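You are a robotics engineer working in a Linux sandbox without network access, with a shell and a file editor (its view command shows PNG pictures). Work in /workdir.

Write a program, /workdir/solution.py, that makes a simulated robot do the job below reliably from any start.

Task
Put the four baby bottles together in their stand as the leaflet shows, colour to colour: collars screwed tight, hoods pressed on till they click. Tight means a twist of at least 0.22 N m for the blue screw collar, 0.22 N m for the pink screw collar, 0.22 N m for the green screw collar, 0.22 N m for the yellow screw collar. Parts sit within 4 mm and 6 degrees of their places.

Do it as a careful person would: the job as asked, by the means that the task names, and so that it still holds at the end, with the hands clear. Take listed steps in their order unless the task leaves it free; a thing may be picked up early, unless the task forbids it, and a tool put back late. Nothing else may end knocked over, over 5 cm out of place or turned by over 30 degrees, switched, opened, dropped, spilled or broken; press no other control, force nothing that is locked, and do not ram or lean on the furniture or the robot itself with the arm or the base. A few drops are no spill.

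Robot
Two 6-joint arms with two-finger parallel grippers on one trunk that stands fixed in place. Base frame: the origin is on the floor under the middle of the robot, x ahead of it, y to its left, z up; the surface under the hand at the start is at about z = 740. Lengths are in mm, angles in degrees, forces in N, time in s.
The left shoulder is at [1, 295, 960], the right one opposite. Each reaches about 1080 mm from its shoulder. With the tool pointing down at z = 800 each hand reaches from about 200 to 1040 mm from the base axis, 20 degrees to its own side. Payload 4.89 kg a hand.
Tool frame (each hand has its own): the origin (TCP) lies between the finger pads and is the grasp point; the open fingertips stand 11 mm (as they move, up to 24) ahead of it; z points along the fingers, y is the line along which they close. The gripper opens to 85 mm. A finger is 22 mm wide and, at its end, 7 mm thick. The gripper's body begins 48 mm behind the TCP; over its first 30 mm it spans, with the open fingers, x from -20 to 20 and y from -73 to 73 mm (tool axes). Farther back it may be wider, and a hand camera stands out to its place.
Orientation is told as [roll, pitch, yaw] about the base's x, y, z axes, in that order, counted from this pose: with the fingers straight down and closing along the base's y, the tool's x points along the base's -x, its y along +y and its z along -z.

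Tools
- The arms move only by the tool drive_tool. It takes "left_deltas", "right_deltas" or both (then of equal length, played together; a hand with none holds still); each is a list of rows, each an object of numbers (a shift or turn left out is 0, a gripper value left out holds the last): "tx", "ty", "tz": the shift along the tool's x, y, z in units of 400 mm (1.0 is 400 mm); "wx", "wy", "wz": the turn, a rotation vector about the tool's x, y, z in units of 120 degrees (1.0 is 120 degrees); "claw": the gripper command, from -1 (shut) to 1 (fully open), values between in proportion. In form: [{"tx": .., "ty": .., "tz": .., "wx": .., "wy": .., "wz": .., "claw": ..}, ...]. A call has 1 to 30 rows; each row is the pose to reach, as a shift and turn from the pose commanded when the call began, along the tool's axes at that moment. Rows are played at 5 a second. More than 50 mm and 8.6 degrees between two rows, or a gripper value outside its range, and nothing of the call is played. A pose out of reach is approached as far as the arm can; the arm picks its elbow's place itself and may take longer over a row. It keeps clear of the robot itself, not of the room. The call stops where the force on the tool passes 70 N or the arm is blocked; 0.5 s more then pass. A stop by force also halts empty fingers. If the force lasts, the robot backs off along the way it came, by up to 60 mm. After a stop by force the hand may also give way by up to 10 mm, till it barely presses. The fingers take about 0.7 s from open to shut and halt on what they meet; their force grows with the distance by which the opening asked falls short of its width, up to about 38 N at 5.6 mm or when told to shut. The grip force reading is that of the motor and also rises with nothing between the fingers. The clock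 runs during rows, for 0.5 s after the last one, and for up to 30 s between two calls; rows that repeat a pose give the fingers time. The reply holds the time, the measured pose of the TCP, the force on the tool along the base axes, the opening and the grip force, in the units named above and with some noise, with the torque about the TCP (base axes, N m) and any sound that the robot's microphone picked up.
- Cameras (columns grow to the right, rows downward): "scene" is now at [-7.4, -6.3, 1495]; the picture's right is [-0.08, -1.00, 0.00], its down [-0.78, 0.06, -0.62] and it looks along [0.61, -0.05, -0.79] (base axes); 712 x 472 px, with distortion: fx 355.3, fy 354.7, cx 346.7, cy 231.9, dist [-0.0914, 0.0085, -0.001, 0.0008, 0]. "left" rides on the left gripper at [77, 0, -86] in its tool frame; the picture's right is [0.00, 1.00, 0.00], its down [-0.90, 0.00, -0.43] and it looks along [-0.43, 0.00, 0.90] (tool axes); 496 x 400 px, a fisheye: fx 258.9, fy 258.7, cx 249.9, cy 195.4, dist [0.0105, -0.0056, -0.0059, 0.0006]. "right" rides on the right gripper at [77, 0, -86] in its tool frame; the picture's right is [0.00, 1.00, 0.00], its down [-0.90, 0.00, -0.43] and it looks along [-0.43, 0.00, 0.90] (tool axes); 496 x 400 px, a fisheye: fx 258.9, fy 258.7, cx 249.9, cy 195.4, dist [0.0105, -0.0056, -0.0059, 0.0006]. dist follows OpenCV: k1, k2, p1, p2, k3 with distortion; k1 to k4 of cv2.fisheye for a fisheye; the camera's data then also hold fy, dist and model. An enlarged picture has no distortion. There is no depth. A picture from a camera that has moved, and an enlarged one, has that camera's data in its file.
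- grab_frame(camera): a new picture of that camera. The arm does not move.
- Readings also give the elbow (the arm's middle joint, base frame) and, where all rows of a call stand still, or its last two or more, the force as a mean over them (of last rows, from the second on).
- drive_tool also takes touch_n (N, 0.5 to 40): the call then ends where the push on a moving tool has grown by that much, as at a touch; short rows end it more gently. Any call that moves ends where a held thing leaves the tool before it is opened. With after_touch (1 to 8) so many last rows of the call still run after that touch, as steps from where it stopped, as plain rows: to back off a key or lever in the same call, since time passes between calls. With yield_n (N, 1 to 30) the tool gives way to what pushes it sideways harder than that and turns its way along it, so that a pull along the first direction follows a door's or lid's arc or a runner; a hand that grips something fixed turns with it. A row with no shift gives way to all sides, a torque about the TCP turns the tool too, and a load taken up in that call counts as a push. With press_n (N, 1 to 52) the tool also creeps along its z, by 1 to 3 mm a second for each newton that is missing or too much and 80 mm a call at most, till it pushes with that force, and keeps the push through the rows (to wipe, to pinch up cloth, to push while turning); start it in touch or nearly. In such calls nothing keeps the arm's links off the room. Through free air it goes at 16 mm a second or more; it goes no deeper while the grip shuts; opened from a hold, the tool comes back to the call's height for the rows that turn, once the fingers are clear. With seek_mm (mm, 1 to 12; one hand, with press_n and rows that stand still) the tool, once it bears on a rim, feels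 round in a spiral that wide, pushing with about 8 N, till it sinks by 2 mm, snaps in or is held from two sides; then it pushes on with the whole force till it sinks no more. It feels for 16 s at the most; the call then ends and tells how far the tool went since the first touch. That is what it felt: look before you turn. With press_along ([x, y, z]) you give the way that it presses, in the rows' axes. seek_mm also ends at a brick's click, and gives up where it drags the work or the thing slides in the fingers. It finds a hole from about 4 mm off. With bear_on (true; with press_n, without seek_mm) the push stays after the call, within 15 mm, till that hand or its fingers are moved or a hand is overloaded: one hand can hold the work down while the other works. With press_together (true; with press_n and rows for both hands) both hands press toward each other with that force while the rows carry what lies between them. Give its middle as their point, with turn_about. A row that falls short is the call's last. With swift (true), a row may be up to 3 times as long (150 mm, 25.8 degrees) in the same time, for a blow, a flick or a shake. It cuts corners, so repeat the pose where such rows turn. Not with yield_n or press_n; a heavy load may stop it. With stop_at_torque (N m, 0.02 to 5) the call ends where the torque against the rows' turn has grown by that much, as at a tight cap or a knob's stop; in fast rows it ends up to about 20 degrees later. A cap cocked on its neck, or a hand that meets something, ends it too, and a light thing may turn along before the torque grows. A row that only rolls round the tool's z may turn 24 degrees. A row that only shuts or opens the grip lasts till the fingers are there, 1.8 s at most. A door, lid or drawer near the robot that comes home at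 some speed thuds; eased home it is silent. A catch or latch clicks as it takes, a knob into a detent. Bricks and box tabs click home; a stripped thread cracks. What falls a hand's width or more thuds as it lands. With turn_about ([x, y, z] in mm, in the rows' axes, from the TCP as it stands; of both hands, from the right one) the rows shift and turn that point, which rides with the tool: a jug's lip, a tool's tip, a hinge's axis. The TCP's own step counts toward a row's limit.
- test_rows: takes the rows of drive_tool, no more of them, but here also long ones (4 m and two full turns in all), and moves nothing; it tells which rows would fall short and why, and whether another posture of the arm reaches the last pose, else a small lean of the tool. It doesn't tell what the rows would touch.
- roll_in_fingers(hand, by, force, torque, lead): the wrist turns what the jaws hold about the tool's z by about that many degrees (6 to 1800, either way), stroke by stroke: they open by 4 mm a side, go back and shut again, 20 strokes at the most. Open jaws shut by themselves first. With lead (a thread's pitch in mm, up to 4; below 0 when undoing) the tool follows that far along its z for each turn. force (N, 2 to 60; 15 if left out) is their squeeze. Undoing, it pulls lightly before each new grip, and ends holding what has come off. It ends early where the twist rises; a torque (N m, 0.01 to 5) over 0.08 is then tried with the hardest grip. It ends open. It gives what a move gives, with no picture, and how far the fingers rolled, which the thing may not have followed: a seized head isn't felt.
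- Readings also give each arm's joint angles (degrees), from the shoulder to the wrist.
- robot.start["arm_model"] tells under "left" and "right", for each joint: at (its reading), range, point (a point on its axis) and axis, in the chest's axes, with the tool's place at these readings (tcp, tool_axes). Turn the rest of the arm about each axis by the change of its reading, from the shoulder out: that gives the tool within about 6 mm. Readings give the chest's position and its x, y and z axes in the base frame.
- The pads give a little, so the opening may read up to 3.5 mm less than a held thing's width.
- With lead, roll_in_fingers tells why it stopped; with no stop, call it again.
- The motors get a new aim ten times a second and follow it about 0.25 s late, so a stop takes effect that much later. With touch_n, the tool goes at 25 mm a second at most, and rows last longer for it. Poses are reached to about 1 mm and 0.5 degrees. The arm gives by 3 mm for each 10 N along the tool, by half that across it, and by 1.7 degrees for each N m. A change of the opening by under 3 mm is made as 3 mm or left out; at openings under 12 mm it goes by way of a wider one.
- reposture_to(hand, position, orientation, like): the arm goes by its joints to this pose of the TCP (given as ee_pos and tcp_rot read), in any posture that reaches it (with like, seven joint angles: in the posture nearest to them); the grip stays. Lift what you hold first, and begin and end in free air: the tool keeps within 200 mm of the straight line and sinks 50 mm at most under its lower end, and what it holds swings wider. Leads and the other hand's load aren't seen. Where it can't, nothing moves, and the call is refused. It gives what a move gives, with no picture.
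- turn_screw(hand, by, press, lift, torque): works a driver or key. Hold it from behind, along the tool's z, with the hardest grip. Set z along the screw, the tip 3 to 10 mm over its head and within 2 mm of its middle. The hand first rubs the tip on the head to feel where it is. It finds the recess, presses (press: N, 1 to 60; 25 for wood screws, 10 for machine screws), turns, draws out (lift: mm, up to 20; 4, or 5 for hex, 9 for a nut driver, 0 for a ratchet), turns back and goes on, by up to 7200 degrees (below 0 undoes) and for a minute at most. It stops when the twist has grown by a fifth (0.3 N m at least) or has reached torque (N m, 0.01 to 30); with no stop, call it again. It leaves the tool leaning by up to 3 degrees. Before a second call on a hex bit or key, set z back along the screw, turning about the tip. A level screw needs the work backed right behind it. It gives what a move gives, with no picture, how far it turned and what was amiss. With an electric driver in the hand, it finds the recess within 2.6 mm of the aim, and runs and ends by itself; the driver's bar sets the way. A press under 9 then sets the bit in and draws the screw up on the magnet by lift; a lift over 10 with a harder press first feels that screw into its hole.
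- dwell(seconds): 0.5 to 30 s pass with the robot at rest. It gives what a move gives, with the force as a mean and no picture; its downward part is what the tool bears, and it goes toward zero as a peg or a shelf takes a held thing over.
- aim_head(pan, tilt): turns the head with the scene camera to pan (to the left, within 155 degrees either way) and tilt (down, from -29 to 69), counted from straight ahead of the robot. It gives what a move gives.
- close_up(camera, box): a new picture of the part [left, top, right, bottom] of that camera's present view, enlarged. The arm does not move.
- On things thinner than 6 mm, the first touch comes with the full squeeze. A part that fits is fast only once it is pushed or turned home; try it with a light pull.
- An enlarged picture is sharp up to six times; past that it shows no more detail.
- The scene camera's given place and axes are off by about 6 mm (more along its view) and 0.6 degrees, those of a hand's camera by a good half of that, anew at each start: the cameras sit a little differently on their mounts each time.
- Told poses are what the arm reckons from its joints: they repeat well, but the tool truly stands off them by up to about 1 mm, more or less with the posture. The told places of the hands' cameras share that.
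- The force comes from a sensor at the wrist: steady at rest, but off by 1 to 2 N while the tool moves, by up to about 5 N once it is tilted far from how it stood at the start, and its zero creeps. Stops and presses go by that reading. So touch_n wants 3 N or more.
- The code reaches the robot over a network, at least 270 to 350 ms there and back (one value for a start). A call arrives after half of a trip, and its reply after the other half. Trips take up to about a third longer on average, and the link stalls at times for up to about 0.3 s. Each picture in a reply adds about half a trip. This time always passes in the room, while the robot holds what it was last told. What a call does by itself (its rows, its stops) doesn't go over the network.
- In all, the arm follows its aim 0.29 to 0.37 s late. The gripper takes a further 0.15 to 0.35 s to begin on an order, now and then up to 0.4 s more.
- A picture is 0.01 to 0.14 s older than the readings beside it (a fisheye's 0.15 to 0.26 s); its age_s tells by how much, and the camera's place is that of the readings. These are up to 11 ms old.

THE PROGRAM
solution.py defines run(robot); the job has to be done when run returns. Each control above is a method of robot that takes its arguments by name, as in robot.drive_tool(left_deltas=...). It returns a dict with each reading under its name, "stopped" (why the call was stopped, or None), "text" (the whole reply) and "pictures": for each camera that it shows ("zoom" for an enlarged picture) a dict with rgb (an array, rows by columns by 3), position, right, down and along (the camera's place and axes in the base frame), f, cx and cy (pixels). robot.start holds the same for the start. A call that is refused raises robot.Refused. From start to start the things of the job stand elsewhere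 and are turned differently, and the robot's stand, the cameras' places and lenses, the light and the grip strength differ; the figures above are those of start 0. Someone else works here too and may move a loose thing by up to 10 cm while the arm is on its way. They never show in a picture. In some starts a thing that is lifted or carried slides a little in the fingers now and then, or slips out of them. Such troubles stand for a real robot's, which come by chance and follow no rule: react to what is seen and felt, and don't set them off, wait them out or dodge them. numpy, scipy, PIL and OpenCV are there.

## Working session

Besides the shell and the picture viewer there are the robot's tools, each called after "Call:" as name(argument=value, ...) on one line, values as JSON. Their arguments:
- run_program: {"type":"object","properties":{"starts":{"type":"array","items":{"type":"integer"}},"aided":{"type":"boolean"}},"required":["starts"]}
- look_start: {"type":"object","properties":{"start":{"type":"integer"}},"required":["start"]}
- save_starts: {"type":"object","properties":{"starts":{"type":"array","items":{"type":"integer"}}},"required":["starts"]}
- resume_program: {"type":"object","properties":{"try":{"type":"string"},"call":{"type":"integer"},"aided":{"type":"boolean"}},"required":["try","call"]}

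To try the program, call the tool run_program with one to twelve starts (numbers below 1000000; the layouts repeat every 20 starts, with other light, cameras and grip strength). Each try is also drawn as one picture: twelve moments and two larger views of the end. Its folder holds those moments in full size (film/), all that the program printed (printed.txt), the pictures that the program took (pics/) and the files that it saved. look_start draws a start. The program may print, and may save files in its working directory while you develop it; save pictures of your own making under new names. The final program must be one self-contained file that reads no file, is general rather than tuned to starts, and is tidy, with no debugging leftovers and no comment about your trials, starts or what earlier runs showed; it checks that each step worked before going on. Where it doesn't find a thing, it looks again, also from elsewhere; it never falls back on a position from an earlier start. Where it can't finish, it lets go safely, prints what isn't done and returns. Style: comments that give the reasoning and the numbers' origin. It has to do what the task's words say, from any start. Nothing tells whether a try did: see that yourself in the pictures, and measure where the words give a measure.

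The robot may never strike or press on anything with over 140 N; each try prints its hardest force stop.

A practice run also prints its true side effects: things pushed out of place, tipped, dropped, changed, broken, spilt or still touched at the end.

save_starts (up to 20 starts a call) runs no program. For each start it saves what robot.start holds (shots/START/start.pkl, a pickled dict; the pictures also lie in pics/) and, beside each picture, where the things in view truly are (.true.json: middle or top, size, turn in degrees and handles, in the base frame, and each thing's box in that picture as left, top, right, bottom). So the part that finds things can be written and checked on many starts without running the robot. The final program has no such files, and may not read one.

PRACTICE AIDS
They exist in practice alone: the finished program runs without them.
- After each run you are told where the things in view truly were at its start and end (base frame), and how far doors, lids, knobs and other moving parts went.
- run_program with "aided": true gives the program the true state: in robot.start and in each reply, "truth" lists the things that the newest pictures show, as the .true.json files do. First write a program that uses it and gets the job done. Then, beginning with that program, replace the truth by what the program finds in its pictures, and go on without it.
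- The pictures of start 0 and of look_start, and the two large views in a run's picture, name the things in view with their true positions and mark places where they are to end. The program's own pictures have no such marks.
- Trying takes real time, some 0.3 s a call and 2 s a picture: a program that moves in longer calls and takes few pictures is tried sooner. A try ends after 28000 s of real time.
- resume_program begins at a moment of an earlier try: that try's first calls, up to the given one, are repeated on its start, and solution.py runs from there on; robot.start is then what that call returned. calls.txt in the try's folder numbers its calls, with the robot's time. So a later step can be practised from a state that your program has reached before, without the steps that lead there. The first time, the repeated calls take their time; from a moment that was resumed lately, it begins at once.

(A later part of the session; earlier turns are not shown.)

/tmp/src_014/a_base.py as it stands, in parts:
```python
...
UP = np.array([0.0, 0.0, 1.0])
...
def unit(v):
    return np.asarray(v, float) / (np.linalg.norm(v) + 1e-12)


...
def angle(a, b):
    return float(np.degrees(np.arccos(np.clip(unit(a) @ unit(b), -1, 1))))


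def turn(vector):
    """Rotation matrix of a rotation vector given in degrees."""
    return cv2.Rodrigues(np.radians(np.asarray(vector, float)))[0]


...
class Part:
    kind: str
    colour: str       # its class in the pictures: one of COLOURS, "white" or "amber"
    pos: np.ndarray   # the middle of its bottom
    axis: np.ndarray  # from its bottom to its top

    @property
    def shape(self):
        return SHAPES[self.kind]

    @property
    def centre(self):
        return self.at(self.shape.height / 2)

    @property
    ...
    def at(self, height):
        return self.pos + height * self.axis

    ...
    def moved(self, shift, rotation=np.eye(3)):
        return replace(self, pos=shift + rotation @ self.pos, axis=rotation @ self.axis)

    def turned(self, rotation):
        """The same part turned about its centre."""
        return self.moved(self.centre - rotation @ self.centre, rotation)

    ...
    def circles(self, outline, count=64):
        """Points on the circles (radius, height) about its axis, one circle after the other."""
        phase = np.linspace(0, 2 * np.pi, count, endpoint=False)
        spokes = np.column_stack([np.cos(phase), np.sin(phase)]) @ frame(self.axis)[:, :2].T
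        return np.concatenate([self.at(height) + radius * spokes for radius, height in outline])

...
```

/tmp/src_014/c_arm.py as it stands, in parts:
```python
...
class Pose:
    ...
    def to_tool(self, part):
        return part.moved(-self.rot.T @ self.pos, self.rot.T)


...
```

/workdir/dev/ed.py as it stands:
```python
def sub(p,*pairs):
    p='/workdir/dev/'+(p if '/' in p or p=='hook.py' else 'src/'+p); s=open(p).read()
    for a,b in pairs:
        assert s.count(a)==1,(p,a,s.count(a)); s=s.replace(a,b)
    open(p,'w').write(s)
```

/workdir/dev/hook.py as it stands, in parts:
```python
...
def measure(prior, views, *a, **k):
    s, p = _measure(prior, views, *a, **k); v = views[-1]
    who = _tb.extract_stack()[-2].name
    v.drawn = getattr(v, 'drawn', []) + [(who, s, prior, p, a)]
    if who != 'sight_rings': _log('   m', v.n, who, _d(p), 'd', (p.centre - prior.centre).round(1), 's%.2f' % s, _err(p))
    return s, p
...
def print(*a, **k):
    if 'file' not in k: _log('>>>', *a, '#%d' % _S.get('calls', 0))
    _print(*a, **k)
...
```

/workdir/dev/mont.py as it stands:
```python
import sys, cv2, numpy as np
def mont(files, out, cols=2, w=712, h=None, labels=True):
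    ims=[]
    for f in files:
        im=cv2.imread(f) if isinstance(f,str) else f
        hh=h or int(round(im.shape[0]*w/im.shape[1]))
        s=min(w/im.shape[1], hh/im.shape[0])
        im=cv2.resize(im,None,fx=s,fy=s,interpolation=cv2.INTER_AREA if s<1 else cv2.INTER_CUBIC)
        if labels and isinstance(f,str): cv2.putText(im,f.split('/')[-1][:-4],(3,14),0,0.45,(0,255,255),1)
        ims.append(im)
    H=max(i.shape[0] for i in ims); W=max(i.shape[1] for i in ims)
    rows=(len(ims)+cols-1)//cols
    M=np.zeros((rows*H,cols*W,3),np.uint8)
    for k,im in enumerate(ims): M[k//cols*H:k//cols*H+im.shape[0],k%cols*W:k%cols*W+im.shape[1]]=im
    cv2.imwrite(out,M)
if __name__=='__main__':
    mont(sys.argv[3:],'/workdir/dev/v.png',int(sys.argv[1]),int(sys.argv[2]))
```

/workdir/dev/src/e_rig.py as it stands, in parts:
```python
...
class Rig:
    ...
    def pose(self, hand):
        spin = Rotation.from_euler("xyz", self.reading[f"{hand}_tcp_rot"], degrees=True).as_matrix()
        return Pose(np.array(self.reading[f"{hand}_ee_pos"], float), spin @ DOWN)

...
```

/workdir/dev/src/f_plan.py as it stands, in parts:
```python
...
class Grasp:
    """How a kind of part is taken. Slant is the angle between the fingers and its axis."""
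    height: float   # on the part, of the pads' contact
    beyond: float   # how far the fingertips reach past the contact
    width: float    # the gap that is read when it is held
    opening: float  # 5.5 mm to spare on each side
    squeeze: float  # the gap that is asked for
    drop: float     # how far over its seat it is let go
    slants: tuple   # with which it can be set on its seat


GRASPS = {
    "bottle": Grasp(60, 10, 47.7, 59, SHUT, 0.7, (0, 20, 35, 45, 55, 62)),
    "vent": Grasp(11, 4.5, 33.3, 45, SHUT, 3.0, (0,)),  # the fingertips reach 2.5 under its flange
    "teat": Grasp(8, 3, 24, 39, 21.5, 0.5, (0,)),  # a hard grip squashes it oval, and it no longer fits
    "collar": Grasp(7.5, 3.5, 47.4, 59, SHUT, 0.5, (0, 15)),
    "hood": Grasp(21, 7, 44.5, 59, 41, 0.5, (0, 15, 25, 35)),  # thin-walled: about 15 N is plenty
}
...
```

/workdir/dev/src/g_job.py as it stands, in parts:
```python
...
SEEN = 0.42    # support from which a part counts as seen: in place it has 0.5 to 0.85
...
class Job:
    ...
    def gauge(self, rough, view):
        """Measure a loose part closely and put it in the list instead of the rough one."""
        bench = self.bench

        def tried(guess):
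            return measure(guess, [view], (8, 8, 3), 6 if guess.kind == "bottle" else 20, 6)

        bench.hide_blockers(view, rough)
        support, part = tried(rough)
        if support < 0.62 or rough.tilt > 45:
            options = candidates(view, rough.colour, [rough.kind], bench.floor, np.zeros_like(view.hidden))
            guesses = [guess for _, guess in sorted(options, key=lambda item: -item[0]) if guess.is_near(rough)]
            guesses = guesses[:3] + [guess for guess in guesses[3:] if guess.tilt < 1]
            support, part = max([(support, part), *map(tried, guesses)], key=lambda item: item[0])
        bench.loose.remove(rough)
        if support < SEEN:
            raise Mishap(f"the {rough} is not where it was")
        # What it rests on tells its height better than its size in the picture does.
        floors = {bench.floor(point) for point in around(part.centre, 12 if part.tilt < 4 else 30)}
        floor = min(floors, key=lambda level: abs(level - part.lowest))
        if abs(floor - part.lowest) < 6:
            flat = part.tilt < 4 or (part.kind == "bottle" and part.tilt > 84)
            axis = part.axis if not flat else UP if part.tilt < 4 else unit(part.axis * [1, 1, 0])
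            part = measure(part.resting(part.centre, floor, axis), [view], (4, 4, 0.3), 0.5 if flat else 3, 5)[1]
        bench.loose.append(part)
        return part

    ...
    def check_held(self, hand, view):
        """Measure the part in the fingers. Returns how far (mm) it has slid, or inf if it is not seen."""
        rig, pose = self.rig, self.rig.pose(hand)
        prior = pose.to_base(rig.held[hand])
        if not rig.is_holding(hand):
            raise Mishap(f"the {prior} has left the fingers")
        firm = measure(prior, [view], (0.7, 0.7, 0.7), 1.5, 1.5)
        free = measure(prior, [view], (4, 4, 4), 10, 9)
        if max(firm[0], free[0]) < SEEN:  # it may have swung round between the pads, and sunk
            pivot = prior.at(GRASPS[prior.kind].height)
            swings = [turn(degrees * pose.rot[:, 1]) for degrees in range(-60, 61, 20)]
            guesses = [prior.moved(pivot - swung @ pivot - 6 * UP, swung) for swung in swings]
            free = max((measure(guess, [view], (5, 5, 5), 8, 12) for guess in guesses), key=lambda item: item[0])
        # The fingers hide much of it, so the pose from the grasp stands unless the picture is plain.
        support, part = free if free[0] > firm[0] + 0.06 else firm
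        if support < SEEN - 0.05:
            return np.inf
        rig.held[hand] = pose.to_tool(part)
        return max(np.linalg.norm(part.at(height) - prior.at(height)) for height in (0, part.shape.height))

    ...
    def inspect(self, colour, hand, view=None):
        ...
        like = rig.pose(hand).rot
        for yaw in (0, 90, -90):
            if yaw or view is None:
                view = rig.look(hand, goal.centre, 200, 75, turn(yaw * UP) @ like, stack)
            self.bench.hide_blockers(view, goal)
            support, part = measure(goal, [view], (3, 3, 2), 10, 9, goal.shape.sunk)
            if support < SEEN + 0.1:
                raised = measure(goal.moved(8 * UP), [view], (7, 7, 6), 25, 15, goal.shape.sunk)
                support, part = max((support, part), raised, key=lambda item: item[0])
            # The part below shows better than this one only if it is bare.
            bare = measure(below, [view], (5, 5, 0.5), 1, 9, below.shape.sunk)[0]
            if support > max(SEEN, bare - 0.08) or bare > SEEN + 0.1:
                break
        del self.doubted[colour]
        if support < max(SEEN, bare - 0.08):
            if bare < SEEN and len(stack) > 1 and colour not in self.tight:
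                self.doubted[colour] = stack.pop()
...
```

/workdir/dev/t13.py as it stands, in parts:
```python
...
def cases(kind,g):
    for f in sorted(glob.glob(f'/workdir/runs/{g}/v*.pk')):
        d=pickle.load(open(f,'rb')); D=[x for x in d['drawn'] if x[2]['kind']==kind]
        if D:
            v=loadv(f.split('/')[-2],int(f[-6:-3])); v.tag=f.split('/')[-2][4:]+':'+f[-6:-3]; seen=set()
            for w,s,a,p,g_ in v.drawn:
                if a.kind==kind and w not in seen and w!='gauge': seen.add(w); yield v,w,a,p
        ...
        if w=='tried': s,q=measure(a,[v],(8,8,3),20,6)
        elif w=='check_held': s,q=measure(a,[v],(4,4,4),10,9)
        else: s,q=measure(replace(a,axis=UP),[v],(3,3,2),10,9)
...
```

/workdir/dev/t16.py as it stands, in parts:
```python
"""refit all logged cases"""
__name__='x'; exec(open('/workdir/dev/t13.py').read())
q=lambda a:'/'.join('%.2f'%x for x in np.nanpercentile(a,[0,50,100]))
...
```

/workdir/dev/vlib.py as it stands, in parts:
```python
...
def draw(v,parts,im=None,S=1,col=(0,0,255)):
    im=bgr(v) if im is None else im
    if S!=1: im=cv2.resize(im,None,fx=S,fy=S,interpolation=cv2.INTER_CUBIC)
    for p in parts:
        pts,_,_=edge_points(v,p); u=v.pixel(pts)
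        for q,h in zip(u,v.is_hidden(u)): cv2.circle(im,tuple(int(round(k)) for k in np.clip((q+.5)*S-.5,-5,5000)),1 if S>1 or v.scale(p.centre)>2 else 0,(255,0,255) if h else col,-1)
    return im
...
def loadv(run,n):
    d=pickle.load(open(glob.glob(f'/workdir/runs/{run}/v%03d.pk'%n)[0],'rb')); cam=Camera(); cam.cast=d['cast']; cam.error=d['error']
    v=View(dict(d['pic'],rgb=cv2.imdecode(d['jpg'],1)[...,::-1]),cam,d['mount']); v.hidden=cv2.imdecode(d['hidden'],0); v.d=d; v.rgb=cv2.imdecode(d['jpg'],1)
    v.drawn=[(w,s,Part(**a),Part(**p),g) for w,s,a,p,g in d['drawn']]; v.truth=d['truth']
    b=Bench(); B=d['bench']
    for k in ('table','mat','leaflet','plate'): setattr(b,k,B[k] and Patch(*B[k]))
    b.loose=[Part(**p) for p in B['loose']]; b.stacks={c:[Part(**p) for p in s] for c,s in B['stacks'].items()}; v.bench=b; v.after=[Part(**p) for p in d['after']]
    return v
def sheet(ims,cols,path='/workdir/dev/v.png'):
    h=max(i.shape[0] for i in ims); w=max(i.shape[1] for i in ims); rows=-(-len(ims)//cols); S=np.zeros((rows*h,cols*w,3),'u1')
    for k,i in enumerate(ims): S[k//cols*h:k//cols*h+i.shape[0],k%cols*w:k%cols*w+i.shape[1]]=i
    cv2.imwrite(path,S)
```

View /workdir/dev/v.png

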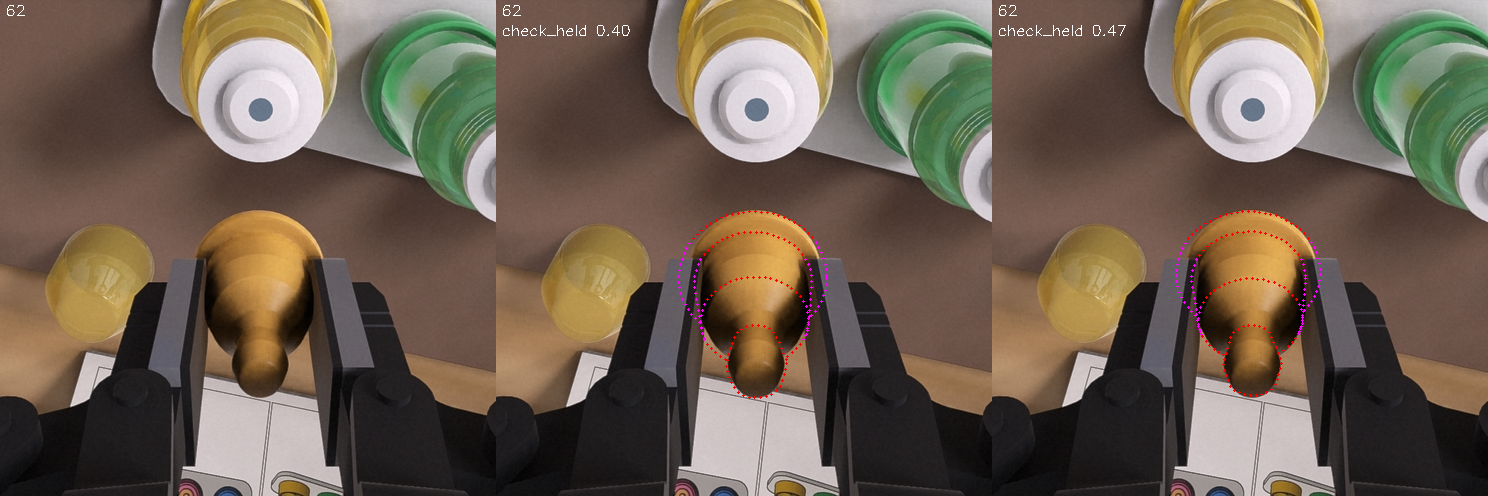

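```bash
cd /workdir; cat dev/ed.py; python3 - <<'E'
exec(open('dev/ed.py').read())
sub('dev/src/a_base.py',("""    axis: np.ndarray  # from its bottom to its top
""","""    axis: np.ndarray  # from its bottom to its top
    squash: tuple = (0.0, 0.0, 0.0)  # the direction in which fingers narrow it, times the share by which they do
"""),("""        return np.concatenate([self.at(height) + radius * spokes""","""        spokes -= np.outer(spokes @ unit(self.squash), self.squash)
        return np.concatenate([self.at(height) + radius * spokes"""))
E
cat > dev/t18.py <<'E'
"""squash scan"""
__name__='x'; exec(open('/workdir/dev/t13.py').read())
q=lambda a:'/'.join('%.2f'%x for x in np.nanpercentile(a,[0,50,100]))
for kind,shares in (('teat',(0,.06,.1,.14,.18)),('hood',(0,.03,.06,.09))):
    C=[c for c in cases(kind,'015*') if c[1]=='check_held'][::2]
    for sh in shares:
        R=[]
        for v,w,a,p in C:
            s,f=measure(replace(a,squash=sh*v.mount[:,1]),[v],(4,4,4),10,9); d=v.mount.T@(f.centre-a.centre)
            R.append((s,*d,angle(f.axis,a.axis)))
        A=np.array(R); print(kind,sh,'s',q(A[:,0]),'dx',q(A[:,1]),'dy',q(A[:,2]),'dz',q(A[:,3]),'turn',q(A[:,4]))
E
python3 dev/t18.py
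```

```text
def sub(p,*pairs):
    p='/workdir/dev/'+(p if '/' in p or p=='hook.py' else 'src/'+p); s=open(p).read()
    for a,b in pairs:
        assert s.count(a)==1,(p,a,s.count(a)); s=s.replace(a,b)
    open(p,'w').write(s)Traceback (most recent call last):
  File "<stdin>", line 2, in <module>
  File "<string>", line 2, in sub
FileNotFoundError: [Errno 2] No such file or directory: '/workdir/dev/dev/src/a_base.py'
Traceback (most recent call last):
  File "/workdir/dev/t18.py", line 9, in <module>
    s,f=measure(replace(a,squash=sh*v.mount[:,1]),[v],(4,4,4),10,9); d=v.mount.T@(f.centre-a.centre)
                ~~~~~~~^^^^^^^^^^^^^^^^^^^^^^^^^^
TypeError: Part.__init__() got an unexpected keyword argument 'squash'
```

```bash
cd /workdir; python3 - <<'E'
exec(open('dev/ed.py').read())
sub('a_base.py',("""    axis: np.ndarray  # from its bottom to its top
""","""    axis: np.ndarray  # from its bottom to its top
    squash: tuple = (0.0, 0.0, 0.0)  # the direction in which fingers narrow it, times the share by which they do
"""),("""        return np.concatenate([self.at(height) + radius * spokes""","""        spokes -= np.outer(spokes @ unit(self.squash), self.squash)
        return np.concatenate([self.at(height) + radius * spokes"""))
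E
time python3 dev/t18.py
```

```text
teat 0 s 0.44/0.50/0.58 dx -4.09/-2.55/-1.64 dy -1.52/-0.06/0.80 dz 1.81/3.13/4.75 turn 0.92/2.01/4.52
teat 0.06 s 0.52/0.59/0.65 dx -2.58/-1.06/-0.32 dy -1.39/-0.02/0.73 dz -0.43/0.86/2.11 turn 0.30/0.77/1.70
teat 0.1 s 0.51/0.59/0.66 dx -1.44/0.07/0.87 dy -1.38/-0.01/0.67 dz -1.81/-0.70/0.17 turn 0.04/0.38/2.11
teat 0.14 s 0.46/0.53/0.60 dx -0.28/1.50/2.41 dy -1.28/-0.01/0.61 dz -3.95/-2.77/-1.16 turn 0.35/1.22/3.83
teat 0.18 s 0.36/0.45/0.53 dx -0.08/2.97/4.19 dy -1.51/-0.09/0.52 dz -6.72/-4.90/-1.56 turn 1.31/2.41/3.76
hood 0 s 0.49/0.54/0.64 dx -1.02/0.01/1.99 dy -1.88/-0.08/0.93 dz -1.64/-0.68/0.71 turn 0.29/1.75/8.59
hood 0.03 s 0.49/0.62/0.73 dx -2.81/-0.15/1.68 dy -1.96/-0.08/1.24 dz -1.19/-0.29/2.48 turn 0.15/1.46/7.07
hood 0.06 s 0.58/0.70/0.92 dx -2.74/-1.45/1.42 dy -1.39/0.08/1.17 dz -1.42/0.78/2.31 turn 0.07/5.08/7.19
hood 0.09 s 0.54/0.65/0.90 dx -2.41/0.81/2.33 dy -1.36/0.12/1.00 dz -2.90/-1.61/1.21 turn 0.29/1.52/6.18
real	1m35.650s
user	1m34.209s
sys	0m1.583s
```

```bash
cd /workdir; cat > dev/t19.py <<'E'
"""check_held variants"""
__name__='x'; exec(open('/workdir/dev/t13.py').read())
q=lambda a:'/'.join('%.2f'%x for x in np.nanpercentile(a,[0,50,90,100]))
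SQ=dict(teat=.09,hood=.06)
def chk(prior,v):
    prior=replace(prior,squash=SQ.get(prior.kind,0)*v.mount[:,1])
    firm=measure(prior,[v],(.7,.7,.7),1.5,1.5)
    free=measure(prior,[v],(1,1,4),6,6)
    if max(firm[0],free[0])<.55:
        free=max([free]+[measure(prior.moved(-d*UP),[v],(1,1,4),6,5) for d in np.arange(8,prior.shape.height-GRASPS[prior.kind].height,8)],key=lambda x:x[0])
    return (*(free if free[0]>firm[0]+.06 else firm),free[0]>firm[0]+.06,free[0]-firm[0])
for kind in sys.argv[1:]:
    C=[c for c in cases(kind,'015*') if c[1]=='check_held']
    for up in (0,3,6,11):
        R=[]
        for v,w,a,p in C[::1 if up==0 else 4]:
            s,f,fr,g=chk(a.moved(up*UP),v); d=f.centre-a.centre
            R.append((s,np.hypot(*d[:2]),abs(d[2]),angle(f.axis,a.axis),fr,g))
            if np.hypot(*d[:2])>2 or abs(d[2])>2.5 or angle(f.axis,a.axis)>4: print('   ',v.tag,'%.2f'%s,d.round(1),'%.1f'%angle(f.axis,a.axis),fr)
        A=np.array(R,float); print(kind,up,'s',q(A[:,0]),'xy',q(A[:,1]),'z',q(A[:,2]),'turn',q(A[:,3]),'free',int(A[:,4].sum()),'of',len(A),'gain',q(A[:,5]))
E
(python3 dev/t19.py teat vent bottle > /tmp/a.txt & python3 dev/t19.py hood collar > /tmp/b.txt; wait); cat /tmp/a.txt /tmp/b.txt
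```

```text
teat 0 s 0.48/0.60/0.64/0.68 xy 0.05/0.48/1.21/1.51 z 0.01/0.25/0.53/1.54 turn 0.04/0.34/0.74/1.69 free 0 of 51 gain -0.00/0.00/0.01/0.02
teat 3 s 0.53/0.58/0.62/0.64 xy 0.18/1.00/1.19/1.38 z 1.32/1.81/2.11/2.32 turn 0.50/0.78/1.23/1.38 free 0 of 13 gain 0.00/0.02/0.04/0.05
teat 6 s 0.57/0.61/0.63/0.66 xy 0.08/0.43/1.21/1.40 z 0.03/0.65/1.12/1.71 turn 0.03/0.35/0.66/0.69 free 13 of 13 gain 0.06/0.11/0.21/0.23
teat 11 s 0.57/0.60/0.63/0.66 xy 0.08/0.56/1.06/1.37 z 0.35/0.87/1.36/1.95 turn 0.19/0.40/0.66/0.84 free 13 of 13 gain 0.41/0.44/0.48/0.50
    start101:040 0.61 [-0.6  1.2  1.9] 6.9 False
    start102:063 0.62 [-0.1 -0.3  1.9] 5.5 False
    start110:048 0.58 [0.5 0.1 1.7] 4.3 False
    start113:040 0.59 [ 0.1 -0.1  1.8] 7.4 False
vent 0 s 0.48/0.62/0.66/0.68 xy 0.05/0.60/1.31/1.95 z 0.05/0.82/1.63/1.87 turn 0.13/0.65/3.63/7.37 free 0 of 53 gain -0.00/0.00/0.02/0.04
    start101:040 0.63 [-1.1  1.1  2.6] 6.8 False
vent 3 s 0.53/0.63/0.64/0.65 xy 0.18/1.01/1.44/1.62 z 0.63/1.55/2.20/2.60 turn 0.29/1.27/1.95/6.84 free 0 of 14 gain -0.01/0.00/0.01/0.03
    start101:040 0.60 [-1.6  0.8  3.4] 6.4 False
    start109:061 0.61 [0.1 1.  3.1] 1.9 False
vent 6 s 0.54/0.62/0.64/0.66 xy 0.14/0.94/1.47/1.77 z 0.10/1.31/2.85/3.37 turn 0.31/1.53/2.82/6.39 free 11 of 14 gain 0.02/0.36/0.44/0.46
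    start101:040 0.66 [-1.1  1.1  2.6] 8.8 True
vent 11 s 0.54/0.63/0.65/0.66 xy 0.18/0.89/1.44/1.61 z 0.13/1.27/2.10/2.63 turn 0.32/1.65/2.87/8.78 free 14 of 14 gain 0.19/0.47/0.50/0.56
    start100:022 0.62 [ 1.9 -0.1 -2.8] 1.6 True
    start105:029 0.45 [  0.3   0.4 -30.4] 0.2 True
    start105:030 0.59 [  1.2  -0.3 -30.6] 0.2 True
    start106:022 0.59 [ 2.   0.4 -0.8] 1.9 False
    start109:033 0.60 [ 1.6  1.4 -1.6] 1.0 True
    start115:018 0.55 [1.1 0.4 4. ] 7.4 True
bottle 0 s 0.35/0.58/0.64/0.71 xy 0.12/0.66/1.55/2.13 z 0.01/0.36/1.55/30.57 turn 0.04/0.35/1.13/7.39 free 5 of 55 gain -0.04/0.00/0.03/0.47
    start100:018 0.54 [ 2.1  0.4 -2. ] 1.4 True
    start105:028 0.37 [-0.8 -0.9  3. ] 0.7 False
bottle 3 s 0.37/0.57/0.61/0.64 xy 0.10/0.70/1.68/2.13 z 0.01/0.48/1.71/2.96 turn 0.02/0.33/1.21/2.34 free 9 of 14 gain -0.00/0.15/0.20/0.21
bottle 6 s 0.43/0.58/0.61/0.64 xy 0.15/0.60/0.99/1.89 z 0.01/0.37/0.55/0.88 turn 0.04/0.33/0.59/2.50 free 14 of 14 gain 0.10/0.29/0.33/0.33
    start100:018 0.54 [ 2.1  0.4 -2. ] 1.4 True
    start105:028 0.36 [-0.9 -0.9  2.9] 0.7 True
bottle 11 s 0.36/0.58/0.61/0.64 xy 0.14/0.69/1.69/2.13 z 0.01/0.44/1.68/2.94 turn 0.02/0.33/1.20/2.53 free 14 of 14 gain 0.21/0.33/0.39/0.39
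    start106:136 0.65 [ 1.2  0.4 -0.1] 6.4 True
    start106:154 0.57 [ 0.8 -2.2  5.5] 4.9 True
    start108:130 0.78 [ 1.3  0.5 -1.1] 4.7 True
    start110:137 0.71 [ 1.2 -0.6 -1.5] 5.7 True
    start113:129 0.66 [ -0.2   0.2 -12.1] 1.8 True
hood 0 s 0.55/0.66/0.86/0.99 xy 0.11/0.62/1.38/2.34 z 0.10/0.60/1.27/12.06 turn 0.10/0.64/1.54/6.37 free 5 of 52 gain -0.01/0.01/0.06/0.42
    start106:136 0.66 [ 1.2  0.3 -0. ] 6.2 True
hood 3 s 0.54/0.66/0.72/0.89 xy 0.24/0.75/1.38/1.58 z 0.05/1.01/1.45/1.56 turn 0.31/0.81/1.61/6.21 free 1 of 13 gain -0.01/0.00/0.02/0.06
    start106:136 0.58 [-1.4 -0.   2.5] 1.3 True
hood 6 s 0.56/0.65/0.71/0.89 xy 0.24/0.97/1.53/1.83 z 0.86/1.19/1.57/2.52 turn 0.60/1.19/2.21/2.33 free 13 of 13 gain 0.26/0.30/0.40/0.47
    start103:122 0.62 [ 2.5  0.5 -1.5] 5.2 True
    start106:136 0.66 [ 1.2  0.3 -0. ] 6.2 True
    start108:130 0.77 [ 1.   0.5 -0.9] 4.1 True
    start110:125 0.68 [ 1.7  0.5 -1. ] 5.7 True
    start113:123 0.69 [ 1.6  0.3 -1.3] 5.0 True
    start113:147 0.70 [ 1.6  0.7 -1.4] 4.9 True
    start115:126 0.61 [-1.2  1.6  2.2] 1.4 True
hood 11 s 0.61/0.70/0.77/0.90 xy 0.30/1.22/1.95/2.53 z 0.05/0.86/1.48/2.17 turn 0.51/2.62/5.60/6.21 free 13 of 13 gain 0.38/0.48/0.57/0.74
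    start115:103 0.75 [-0.4  0.4  5.2] 0.7 True
collar 0 s 0.70/0.78/0.81/0.84 xy 0.21/0.61/1.38/1.79 z 0.00/0.27/0.72/5.21 turn 0.09/0.45/0.74/2.66 free 1 of 48 gain -0.00/0.00/0.00/0.16
collar 3 s 0.76/0.77/0.80/0.81 xy 0.28/0.46/1.26/1.55 z 0.02/0.44/0.66/0.89 turn 0.17/0.31/0.66/1.32 free 0 of 12 gain 0.00/0.00/0.01/0.01
collar 6 s 0.76/0.78/0.81/0.81 xy 0.30/0.47/1.19/1.62 z 0.00/0.24/0.48/0.72 turn 0.26/0.43/0.81/1.45 free 12 of 12 gain 0.25/0.32/0.46/0.50
collar 11 s 0.60/0.78/0.81/0.81 xy 0.30/0.47/1.19/1.63 z 0.00/0.29/0.47/0.75 turn 0.26/0.43/0.81/1.39 free 12 of 12 gain 0.37/0.56/0.61/0.61
```

```bash
cd /workdir; grep -B6 -A5 -m1 'm 103 check_held' runs/015_start115/log.txt | cut -c1-150; echo;  grep -B5 -A5 -m1 'm 154 check_held' runs/015_start106/log.txt | cut -c1-150; echo; grep -B5 -A5 -m1 'm 18 check_held' runs/015_start115/log.txt | cut -c1-150; python3 - <<'E'
exec(open('/workdir/dev/vlib.py').read())
ims=[]
for r,n in (('015_start115',103),('015_start106',154),('015_start101',40)):
    v=loadv(r,n); D=[d for d in v.drawn if d[0]=='check_held']; ims.append(draw(v,[D[0][2]],v.rgb.copy()))
sheet(ims,3)
E
```

```text
718    m 101 gauge pink collar [395.1  98.  757.7] t0.2 d [ 0.1 -0.1  0.2] s0.77 ERR [0.1 1.  0.7] tt0
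718 route pink collar [395.1  98.  757.7] t0.2 left slant 0 cost 38 -> pink seat #339 
722    m 102 tried pink collar [395.   97.5 758.3] t0.4 d [-0.1 -0.5  0.6] s0.82 ERR [0.  0.5 1.3] tt0
722    m 102 gauge pink collar [395.2  97.4 758. ] t0.3 d [ 0.1 -0.1  0.5] s0.82 ERR [0.2 0.4 1. ] tt0
728 feel left short -0.1 off [-0.1  0.3 -0.1] F [-0.6, -1.0, 0.7] 
731 grip left gap 47.5 f 30 F [-0.3, -0.9, 0.3] 
736    m 103 check_held pink collar [643.9 -65.3 923.7] t1.4 d [ 0.6 -0.2  2.4] s0.59 ERR [ 0.9 -0.3 -2.3] tt0
736    m 103 check_held pink collar [642.8 -64.7 926.5] t0.8 d [-0.4  0.4  5.2] s0.75 ERR [-0.2  0.3  0.5] tt0
736    m 103 check_top teat [618.4 -51.7 879. ] t0.2 d [-0.5  0.1 -0.1] s0.65 ERR [ 0.4  0.3 -0. ] tt0
742 feel left short 0.3 off [-0.   0.9  0.3] F [-0.8, -1.6, 1.9] 
747    m 104 inspect pink collar [617.6 -49.8 864.4] t1.0 d [-0.8  1.9  1.4] s0.67 ERR [-0.4  1.2  1.4] tt0
747    m 104 inspect teat [618.  -50.5 879.2] t0.3 d [-0.4  1.2  0.2] s0.43 ERR [1.  0.5 0.2] tt0

1440 route blue hood [792.6 257.  763.2] t1.3 left slant 0 cost 45 -> blue seat #585 
1445    m 153 tried blue hood [792.5 255.8 764.1] t0.5 d [-0.1 -1.2  0.9] s0.67 ERR [-0.5 -1.2  1.1] tt0
1445    m 153 gauge blue hood [792.8 255.9 763.4] t0.3 d [0.3 0.  0.4] s0.64 ERR [-0.2 -1.1  0.4] tt0
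1451 feel left short -0.1 off [ 0.7 -0.2 -0.1] F [-0.3, -0.2, 0.1] 
1454 grip left gap 44.6 f 16 F [-0.4, 0.0, 0.3] 
1459    m 154 check_held blue hood [610.2   6.6 945.6] t4.4 d [ 0.3 -1.6  2. ] s0.39 ERR [ 0.2 -2.4 -3.4] tt1
1459    m 154 check_held blue hood [608.4   7.  950.6] t1.5 d [-1.5 -1.1  7. ] s0.59 ERR [-1.6 -2.   1.6] tt1
1459    m 154 check_top blue collar [589.   28.1 857.7] t0.5 d [-0.5 -0.1  0.7] s0.58 ERR [-1.  -0.9  0.7] tt0
1465 feel left short 1.0 off [ 0.3 -0.8  1. ] F [-1.1, -0.9, 1.7] 
1470    m 155 inspect blue hood [589.5  27.6 883.7] t0.9 d [ 0.5 -0.5  0.7] s0.58 ERR [-0.5 -1.4  0.7] tt0
1470    m 155 inspect blue collar [586.8  29.5 857.7] t1.4 d [-2.2  1.4  0. ] s0.27 ERR [-3.2  0.5  0.7] tt0

86    m 17 tried green bottle [632.  440.7 765.2] t85.9 d [0.3 2.1 1. ] s0.23 ERR [0.  1.7 1.2] tt90
86    m 17 tried green bottle [629.  468.3 791.6] t2.5 d [-0.7  0.2  1.6] s0.18 
86    m 17 gauge green bottle [631.8 440.9 764.1] t89.7 d [-0.   0.  -0.1] s0.54 ERR [-0.2  1.9  0.1] tt90
96 feel left short -0.2 off [ 0.  -0.  -0.3] F [1.6, 0.3, 1.6] 
100 grip left gap 47.2 f 30 F [1.9, 0.5, 1.9] 
110    m 18 check_held green bottle [640.7  14.6 846.1] t2.4 d [0.4 0.7 0.2] s0.37 ERR [-0.3  0.6 -3.9] tt4
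110    m 18 check_held green bottle [639.6  15.9 850.2] t2.3 d [-0.7  2.   4.3] s0.55 ERR [-1.4  1.9  0.2] tt4
110    m 18 check_top green ring [614.7  28.3 768.2] t0.4 d [-0.8  0.9  0.2] s0.79 
116 feel left short -0.1 off [ 0.2  0.7 -0.1] F [0.1, -1.7, 0.3] 
121    m 19 inspect green bottle [615.3  28.2 806.5] t1.2 d [ 0.6 -0.1 -0.6] s0.58 ERR [ 0.3  1.2 -0.5] tt0
121    m 19 inspect green ring [614.9  28.3 768. ] t0.3 d [ 0.2 -0.  -0.2] s0.42 
```

View /workdir/dev/v.png

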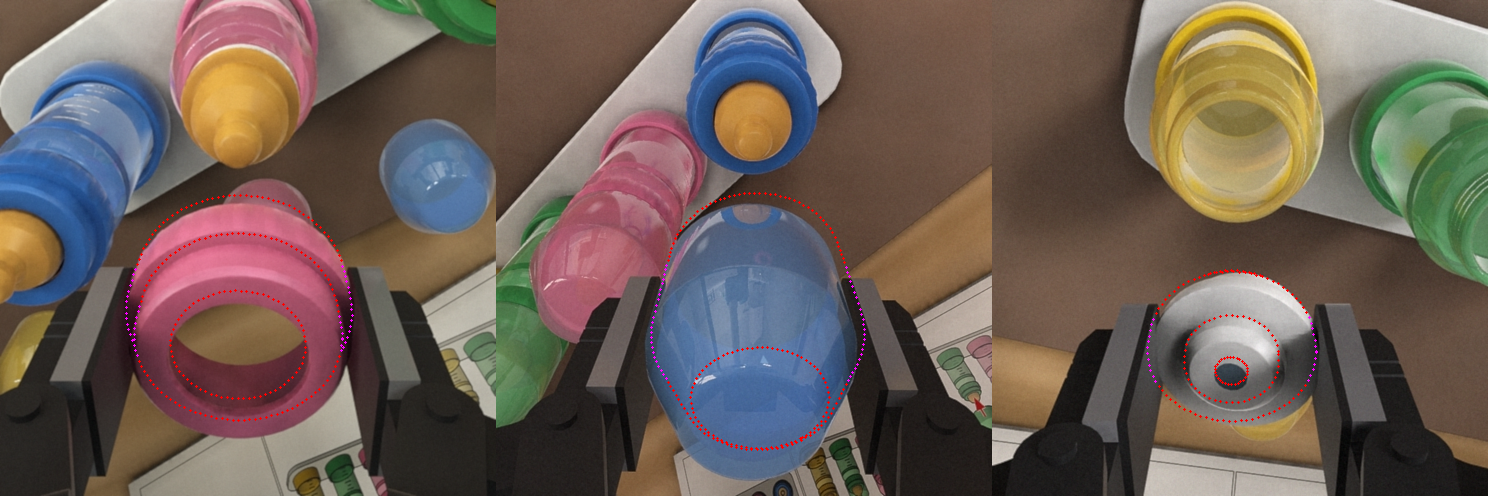

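```bash
cd /workdir; cat > dev/t19.py <<'E'
"""check_held variants"""
__name__='x'; exec(open('/workdir/dev/t13.py').read())
q=lambda a:'/'.join('%.2f'%x for x in np.nanpercentile(a,[0,50,90,100]))
SQ=dict(teat=.09,hood=.06)
def chk(prior,v):
    prior=replace(prior,squash=SQ.get(prior.kind,0)*v.mount[:,1])
    firm=measure(prior,[v],(.7,.7,.7),1.5,1.5)
    free=measure(prior,[v],(3,3,4),8,7)
    if max(firm[0],free[0])<.55:
        free=max([free]+[measure(prior.moved(-d*UP),[v],(1.5,1.5,4),6,5) for d in np.arange(8,prior.shape.height-GRASPS[prior.kind].height,8)],key=lambda x:x[0])
    return firm,free
for kind in sys.argv[1:]:
    C=[c for c in cases(kind,'015*') if c[1]=='check_held' and c[0].tag not in('start105:029','start105:030','start113:129','start115:103','start106:154','start115:018')]
    for name,sh,tw in (('0',(0,0,0),0),('z4',(0,0,4),0),('z-5',(0,0,-5),0),('x4',(4,0,0),0),('x-4',(-4,0,0),0),('t8',(0,0,0),8)):
        R=[]
        for v,w,a,p in C[::1 if name=='0' else 5]:
            b=a.turned(turn(tw*v.mount[:,1])).moved(v.mount@sh)
            firm,free=chk(b,v); e=lambda f:(np.hypot(*(f.pos-a.pos)[:2]),abs((f.pos-a.pos)[2]),angle(f.axis,a.axis))
            R.append((free[0]-firm[0],*e(firm[1]),*e(free[1])))
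        A=np.array(R,float); print(kind,name,'gain',q(A[:,0]),'| firm xy',q(A[:,1]),'| free xy',q(A[:,4]),'z',q(A[:,5]),'turn',q(A[:,6]))
E
(python3 dev/t19.py teat vent bottle > /tmp/a.txt & python3 dev/t19.py hood collar > /tmp/b.txt; wait); cat /tmp/a.txt /tmp/b.txt
```

```text
Shell command timed out.
Tool interaction exceeded 880.0 seconds.
```

```bash

```

```text
(no output)
```

```bash
cd /workdir; pkill -f t19.py; cat /tmp/a.txt /tmp/b.txt; free -m; uptime
```

```text
               total        used        free      shared  buff/cache   available
Mem:            3984         281        3794          13          65        3702
Swap:              0           0           0
 10:22:44 up  4:10,  0 users,  load average: 4.16, 4.36, 3.04
```

```bash
cd /workdir; export OMP_NUM_THREADS=1 OPENBLAS_NUM_THREADS=1; sed -i '2a cv2.setNumThreads(1)' dev/t19.py; (timeout 500 python3 -u dev/t19.py teat vent bottle > /tmp/a.txt 2>&1 &) ; timeout 500 python3 -u dev/t19.py hood collar > /tmp/b.txt 2>&1; sleep 20; cat /tmp/a.txt /tmp/b.txt
```

```text
teat 0 gain -0.01/0.00/0.01/0.02 | firm xy 0.03/0.49/1.20/1.46 | free xy 0.02/0.52/1.23/1.68 z 0.00/0.47/0.93/2.30 turn 0.05/0.41/0.87/1.68
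teat z4 gain 0.01/0.04/0.09/0.16 | firm xy 0.62/1.16/1.63/2.26 | free xy 0.09/0.41/1.01/1.23 z 0.04/0.31/0.71/0.72 turn 0.07/0.47/0.65/0.93
teat z-5 gain 0.05/0.07/0.09/0.10 | firm xy 0.84/1.03/1.55/1.56 | free xy 0.10/0.37/0.80/1.12 z 0.05/0.63/1.00/1.21 turn 0.16/0.49/0.68/0.69
teat x4 gain 0.34/0.37/0.39/0.40 | firm xy 3.40/4.50/4.89/4.97 | free xy 0.11/0.36/0.81/1.13 z 0.07/0.62/0.99/1.01 turn 0.12/0.49/0.68/0.69
teat x-4 gain 0.01/0.02/0.03/0.23 | firm xy 0.40/0.78/1.28/1.58 | free xy 0.11/0.42/1.03/1.24 z 0.07/0.33/0.71/0.72 turn 0.04/0.45/0.65/0.99
teat t8 gain 0.01/0.03/0.05/0.06 | firm xy 0.23/0.39/0.60/1.15 | free xy 0.04/0.38/0.95/1.20 z 0.02/0.45/0.79/0.80 turn 0.11/0.47/0.64/0.95
vent 0 gain -0.00/0.01/0.02/0.04 | firm xy 0.06/0.81/1.51/2.50 | free xy 0.15/1.06/1.56/2.91 z 0.06/1.16/2.14/2.72 turn 0.04/0.82/4.26/9.10
vent z4 gain 0.04/0.06/0.11/0.22 | firm xy 0.29/0.99/1.75/2.60 | free xy 0.38/1.03/1.30/1.46 z 0.45/1.11/1.67/2.37 turn 0.07/0.62/3.20/9.11
vent z-5 gain 0.01/0.03/0.41/0.46 | firm xy 1.10/1.33/1.82/2.26 | free xy 0.38/1.11/1.33/1.47 z 0.58/1.22/1.76/2.47 turn 0.02/0.59/3.29/9.10
vent x4 gain 0.00/0.42/0.49/0.49 | firm xy 1.10/3.62/4.31/4.41 | free xy 0.38/1.11/1.33/1.47 z 0.59/1.21/1.77/2.47 turn 0.01/0.58/3.31/9.10
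vent x-4 gain 0.04/0.30/0.49/0.49 | firm xy 0.89/2.24/4.71/4.98 | free xy 0.39/1.02/1.29/1.46 z 0.42/1.10/1.66/2.36 turn 0.08/0.62/3.20/9.12
vent t8 gain 0.00/0.01/0.07/0.09 | firm xy 0.38/0.74/1.11/1.37 | free xy 0.38/1.09/1.33/1.46 z 0.52/1.16/1.73/2.44 turn 0.01/0.64/3.25/9.10
hood 0 gain -0.01/0.01/0.06/0.10 | firm xy 0.11/0.53/1.40/2.03 | free xy 0.13/0.70/1.44/2.11 z 0.01/0.85/1.53/2.49 turn 0.09/1.47/5.83/6.66
hood z4 gain 0.02/0.34/0.36/0.39 | firm xy 0.48/1.63/1.95/2.07 | free xy 0.32/0.75/1.76/2.10 z 0.28/0.86/1.73/2.09 turn 0.92/5.88/6.93/7.62
hood z-5 gain 0.01/0.04/0.29/0.48 | firm xy 0.54/0.89/2.46/6.36 | free xy 0.20/0.73/1.18/2.12 z 0.30/1.17/1.67/1.76 turn 0.46/0.93/1.07/1.42
hood x4 gain 0.06/0.24/0.41/0.51 | firm xy 0.52/1.06/3.06/5.20 | free xy 0.26/0.72/1.33/2.12 z 0.03/0.85/1.65/1.65 turn 0.18/1.28/5.69/6.46
hood x-4 gain -0.01/0.01/0.21/0.44 | firm xy 0.36/0.92/2.22/2.24 | free xy 0.21/0.74/1.16/2.11 z 0.16/0.91/1.61/1.76 turn 0.88/5.82/6.59/6.72
hood t8 gain -0.00/0.01/0.02/0.03 | firm xy 0.54/0.86/1.66/2.13 | free xy 0.41/0.81/1.21/2.11 z 0.03/1.14/1.84/2.08 turn 0.89/6.24/7.11/7.68
collar 0 gain -0.00/0.00/0.00/0.00 | firm xy 0.09/0.66/1.50/1.77 | free xy 0.09/0.74/1.56/1.81 z 0.01/0.32/0.73/2.69 turn 0.08/0.46/0.80/3.10
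collar z4 gain 0.01/0.02/0.08/0.09 | firm xy 0.52/0.91/1.60/1.84 | free xy 0.22/0.99/1.56/1.58 z 0.22/0.39/0.70/0.81 turn 0.27/0.40/1.63/3.09
collar z-5 gain 0.01/0.02/0.31/0.53 | firm xy 0.19/1.01/2.02/3.18 | free xy 0.20/0.98/1.56/1.57 z 0.17/0.43/0.73/0.83 turn 0.26/0.41/1.62/3.11
collar x4 gain 0.01/0.34/0.38/0.47 | firm xy 0.21/1.02/2.51/2.58 | free xy 0.20/0.97/1.56/1.58 z 0.17/0.43/0.73/0.83 turn 0.26/0.41/1.62/3.10
collar x-4 gain 0.00/0.01/0.52/0.56 | firm xy 0.50/1.12/3.46/3.59 | free xy 0.22/0.98/1.56/1.58 z 0.22/0.39/0.70/0.80 turn 0.27/0.40/1.62/3.10
collar t8 gain -0.00/0.01/0.04/0.04 | firm xy 0.17/0.95/1.34/1.57 | free xy 0.21/0.98/1.57/1.57 z 0.18/0.41/0.72/0.82 turn 0.26/0.44/1.62/3.09
```

```bash
cd /workdir; python3 - <<'E'
exec(open('dev/ed.py').read())
sub('f_plan.py',("""    slants: tuple   # with which it can be set on its seat
""","""    slants: tuple   # with which it can be set on its seat
    squash: float = 0  # the share by which the grip narrows it, as the hand's camera shows
"""),("""21.5, 0.5, (0,)),  # a hard grip squashes it oval, and it no longer fits""","""21.5, 0.5, (0,), 0.09),  # squashed by a hard grip, it would no longer fit"""),
("""(0, 15, 25, 35)),  # thin""","""(0, 15, 25, 35), 0.06),  # thin"""))
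sub('g_job.py',("""        firm = measure(prior, [view], (0.7, 0.7, 0.7), 1.5, 1.5)
        free = measure(prior, [view], (4, 4, 4), 10, 9)
        if max(firm[0], free[0]) < SEEN:  # it may have swung round between the pads, and sunk
            pivot = prior.at(GRASPS[prior.kind].height)
            swings = [turn(degrees * pose.rot[:, 1]) for degrees in range(-60, 61, 20)]
            guesses = [prior.moved(pivot - swung @ pivot - 6 * UP, swung) for swung in swings]
            free = max((measure(guess, [view], (5, 5, 5), 8, 12) for guess in guesses), key=lambda item: item[0])
""","""        grasp = GRASPS[prior.kind]
        shown = replace(prior, squash=grasp.squash * pose.rot[:, 1])
        firm, free = measure(shown, [view], (0.7, 0.7, 0.7), 1.5, 1.5), measure(shown, [view], (3, 3, 4), 8, 7)
        if max(firm[0], free[0]) < SEEN + 0.13:  # it may have sunk far between the pads
            guesses = [shown.moved(-drop * UP) for drop in np.arange(8, prior.shape.height - grasp.height, 8)]
            free = best_of([free] + [measure(guess, [view], (1.5, 1.5, 4), 6, 5) for guess in guesses])
        if max(firm[0], free[0]) < SEEN:  # or swung round
            pivot = prior.at(grasp.height)
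            swings = [turn(degrees * pose.rot[:, 1]) for degrees in range(-60, 61, 20)]
            guesses = [shown.moved(pivot - swung @ pivot - 6 * UP, swung) for swung in swings]
            free = best_of([free] + [measure(guess, [view], (5, 5, 5), 8, 12) for guess in guesses])
"""),("""        rig.held[hand] = pose.to_tool(part)
        return max(""","""        rig.held[hand] = pose.to_tool(replace(part, squash=prior.squash))
        return max("""),
("""max([(support, part), *map(tried, guesses)], key=lambda item: item[0])""","""best_of([(support, part), *map(tried, guesses)])"""),
("""max((support, part), raised, key=lambda item: item[0])""","""best_of([(support, part), raised])"""))
s=open('dev/src/b_vision.py').read()
s+='''

def best_of(fits):
    return max(fits, key=lambda item: item[0])
'''
open('dev/src/b_vision.py','w').write(s)
E
python3 dev/sv.py 015_start113 153:r 153 130:r 130:0 129:r 129:1
```

```text
(no output)
```

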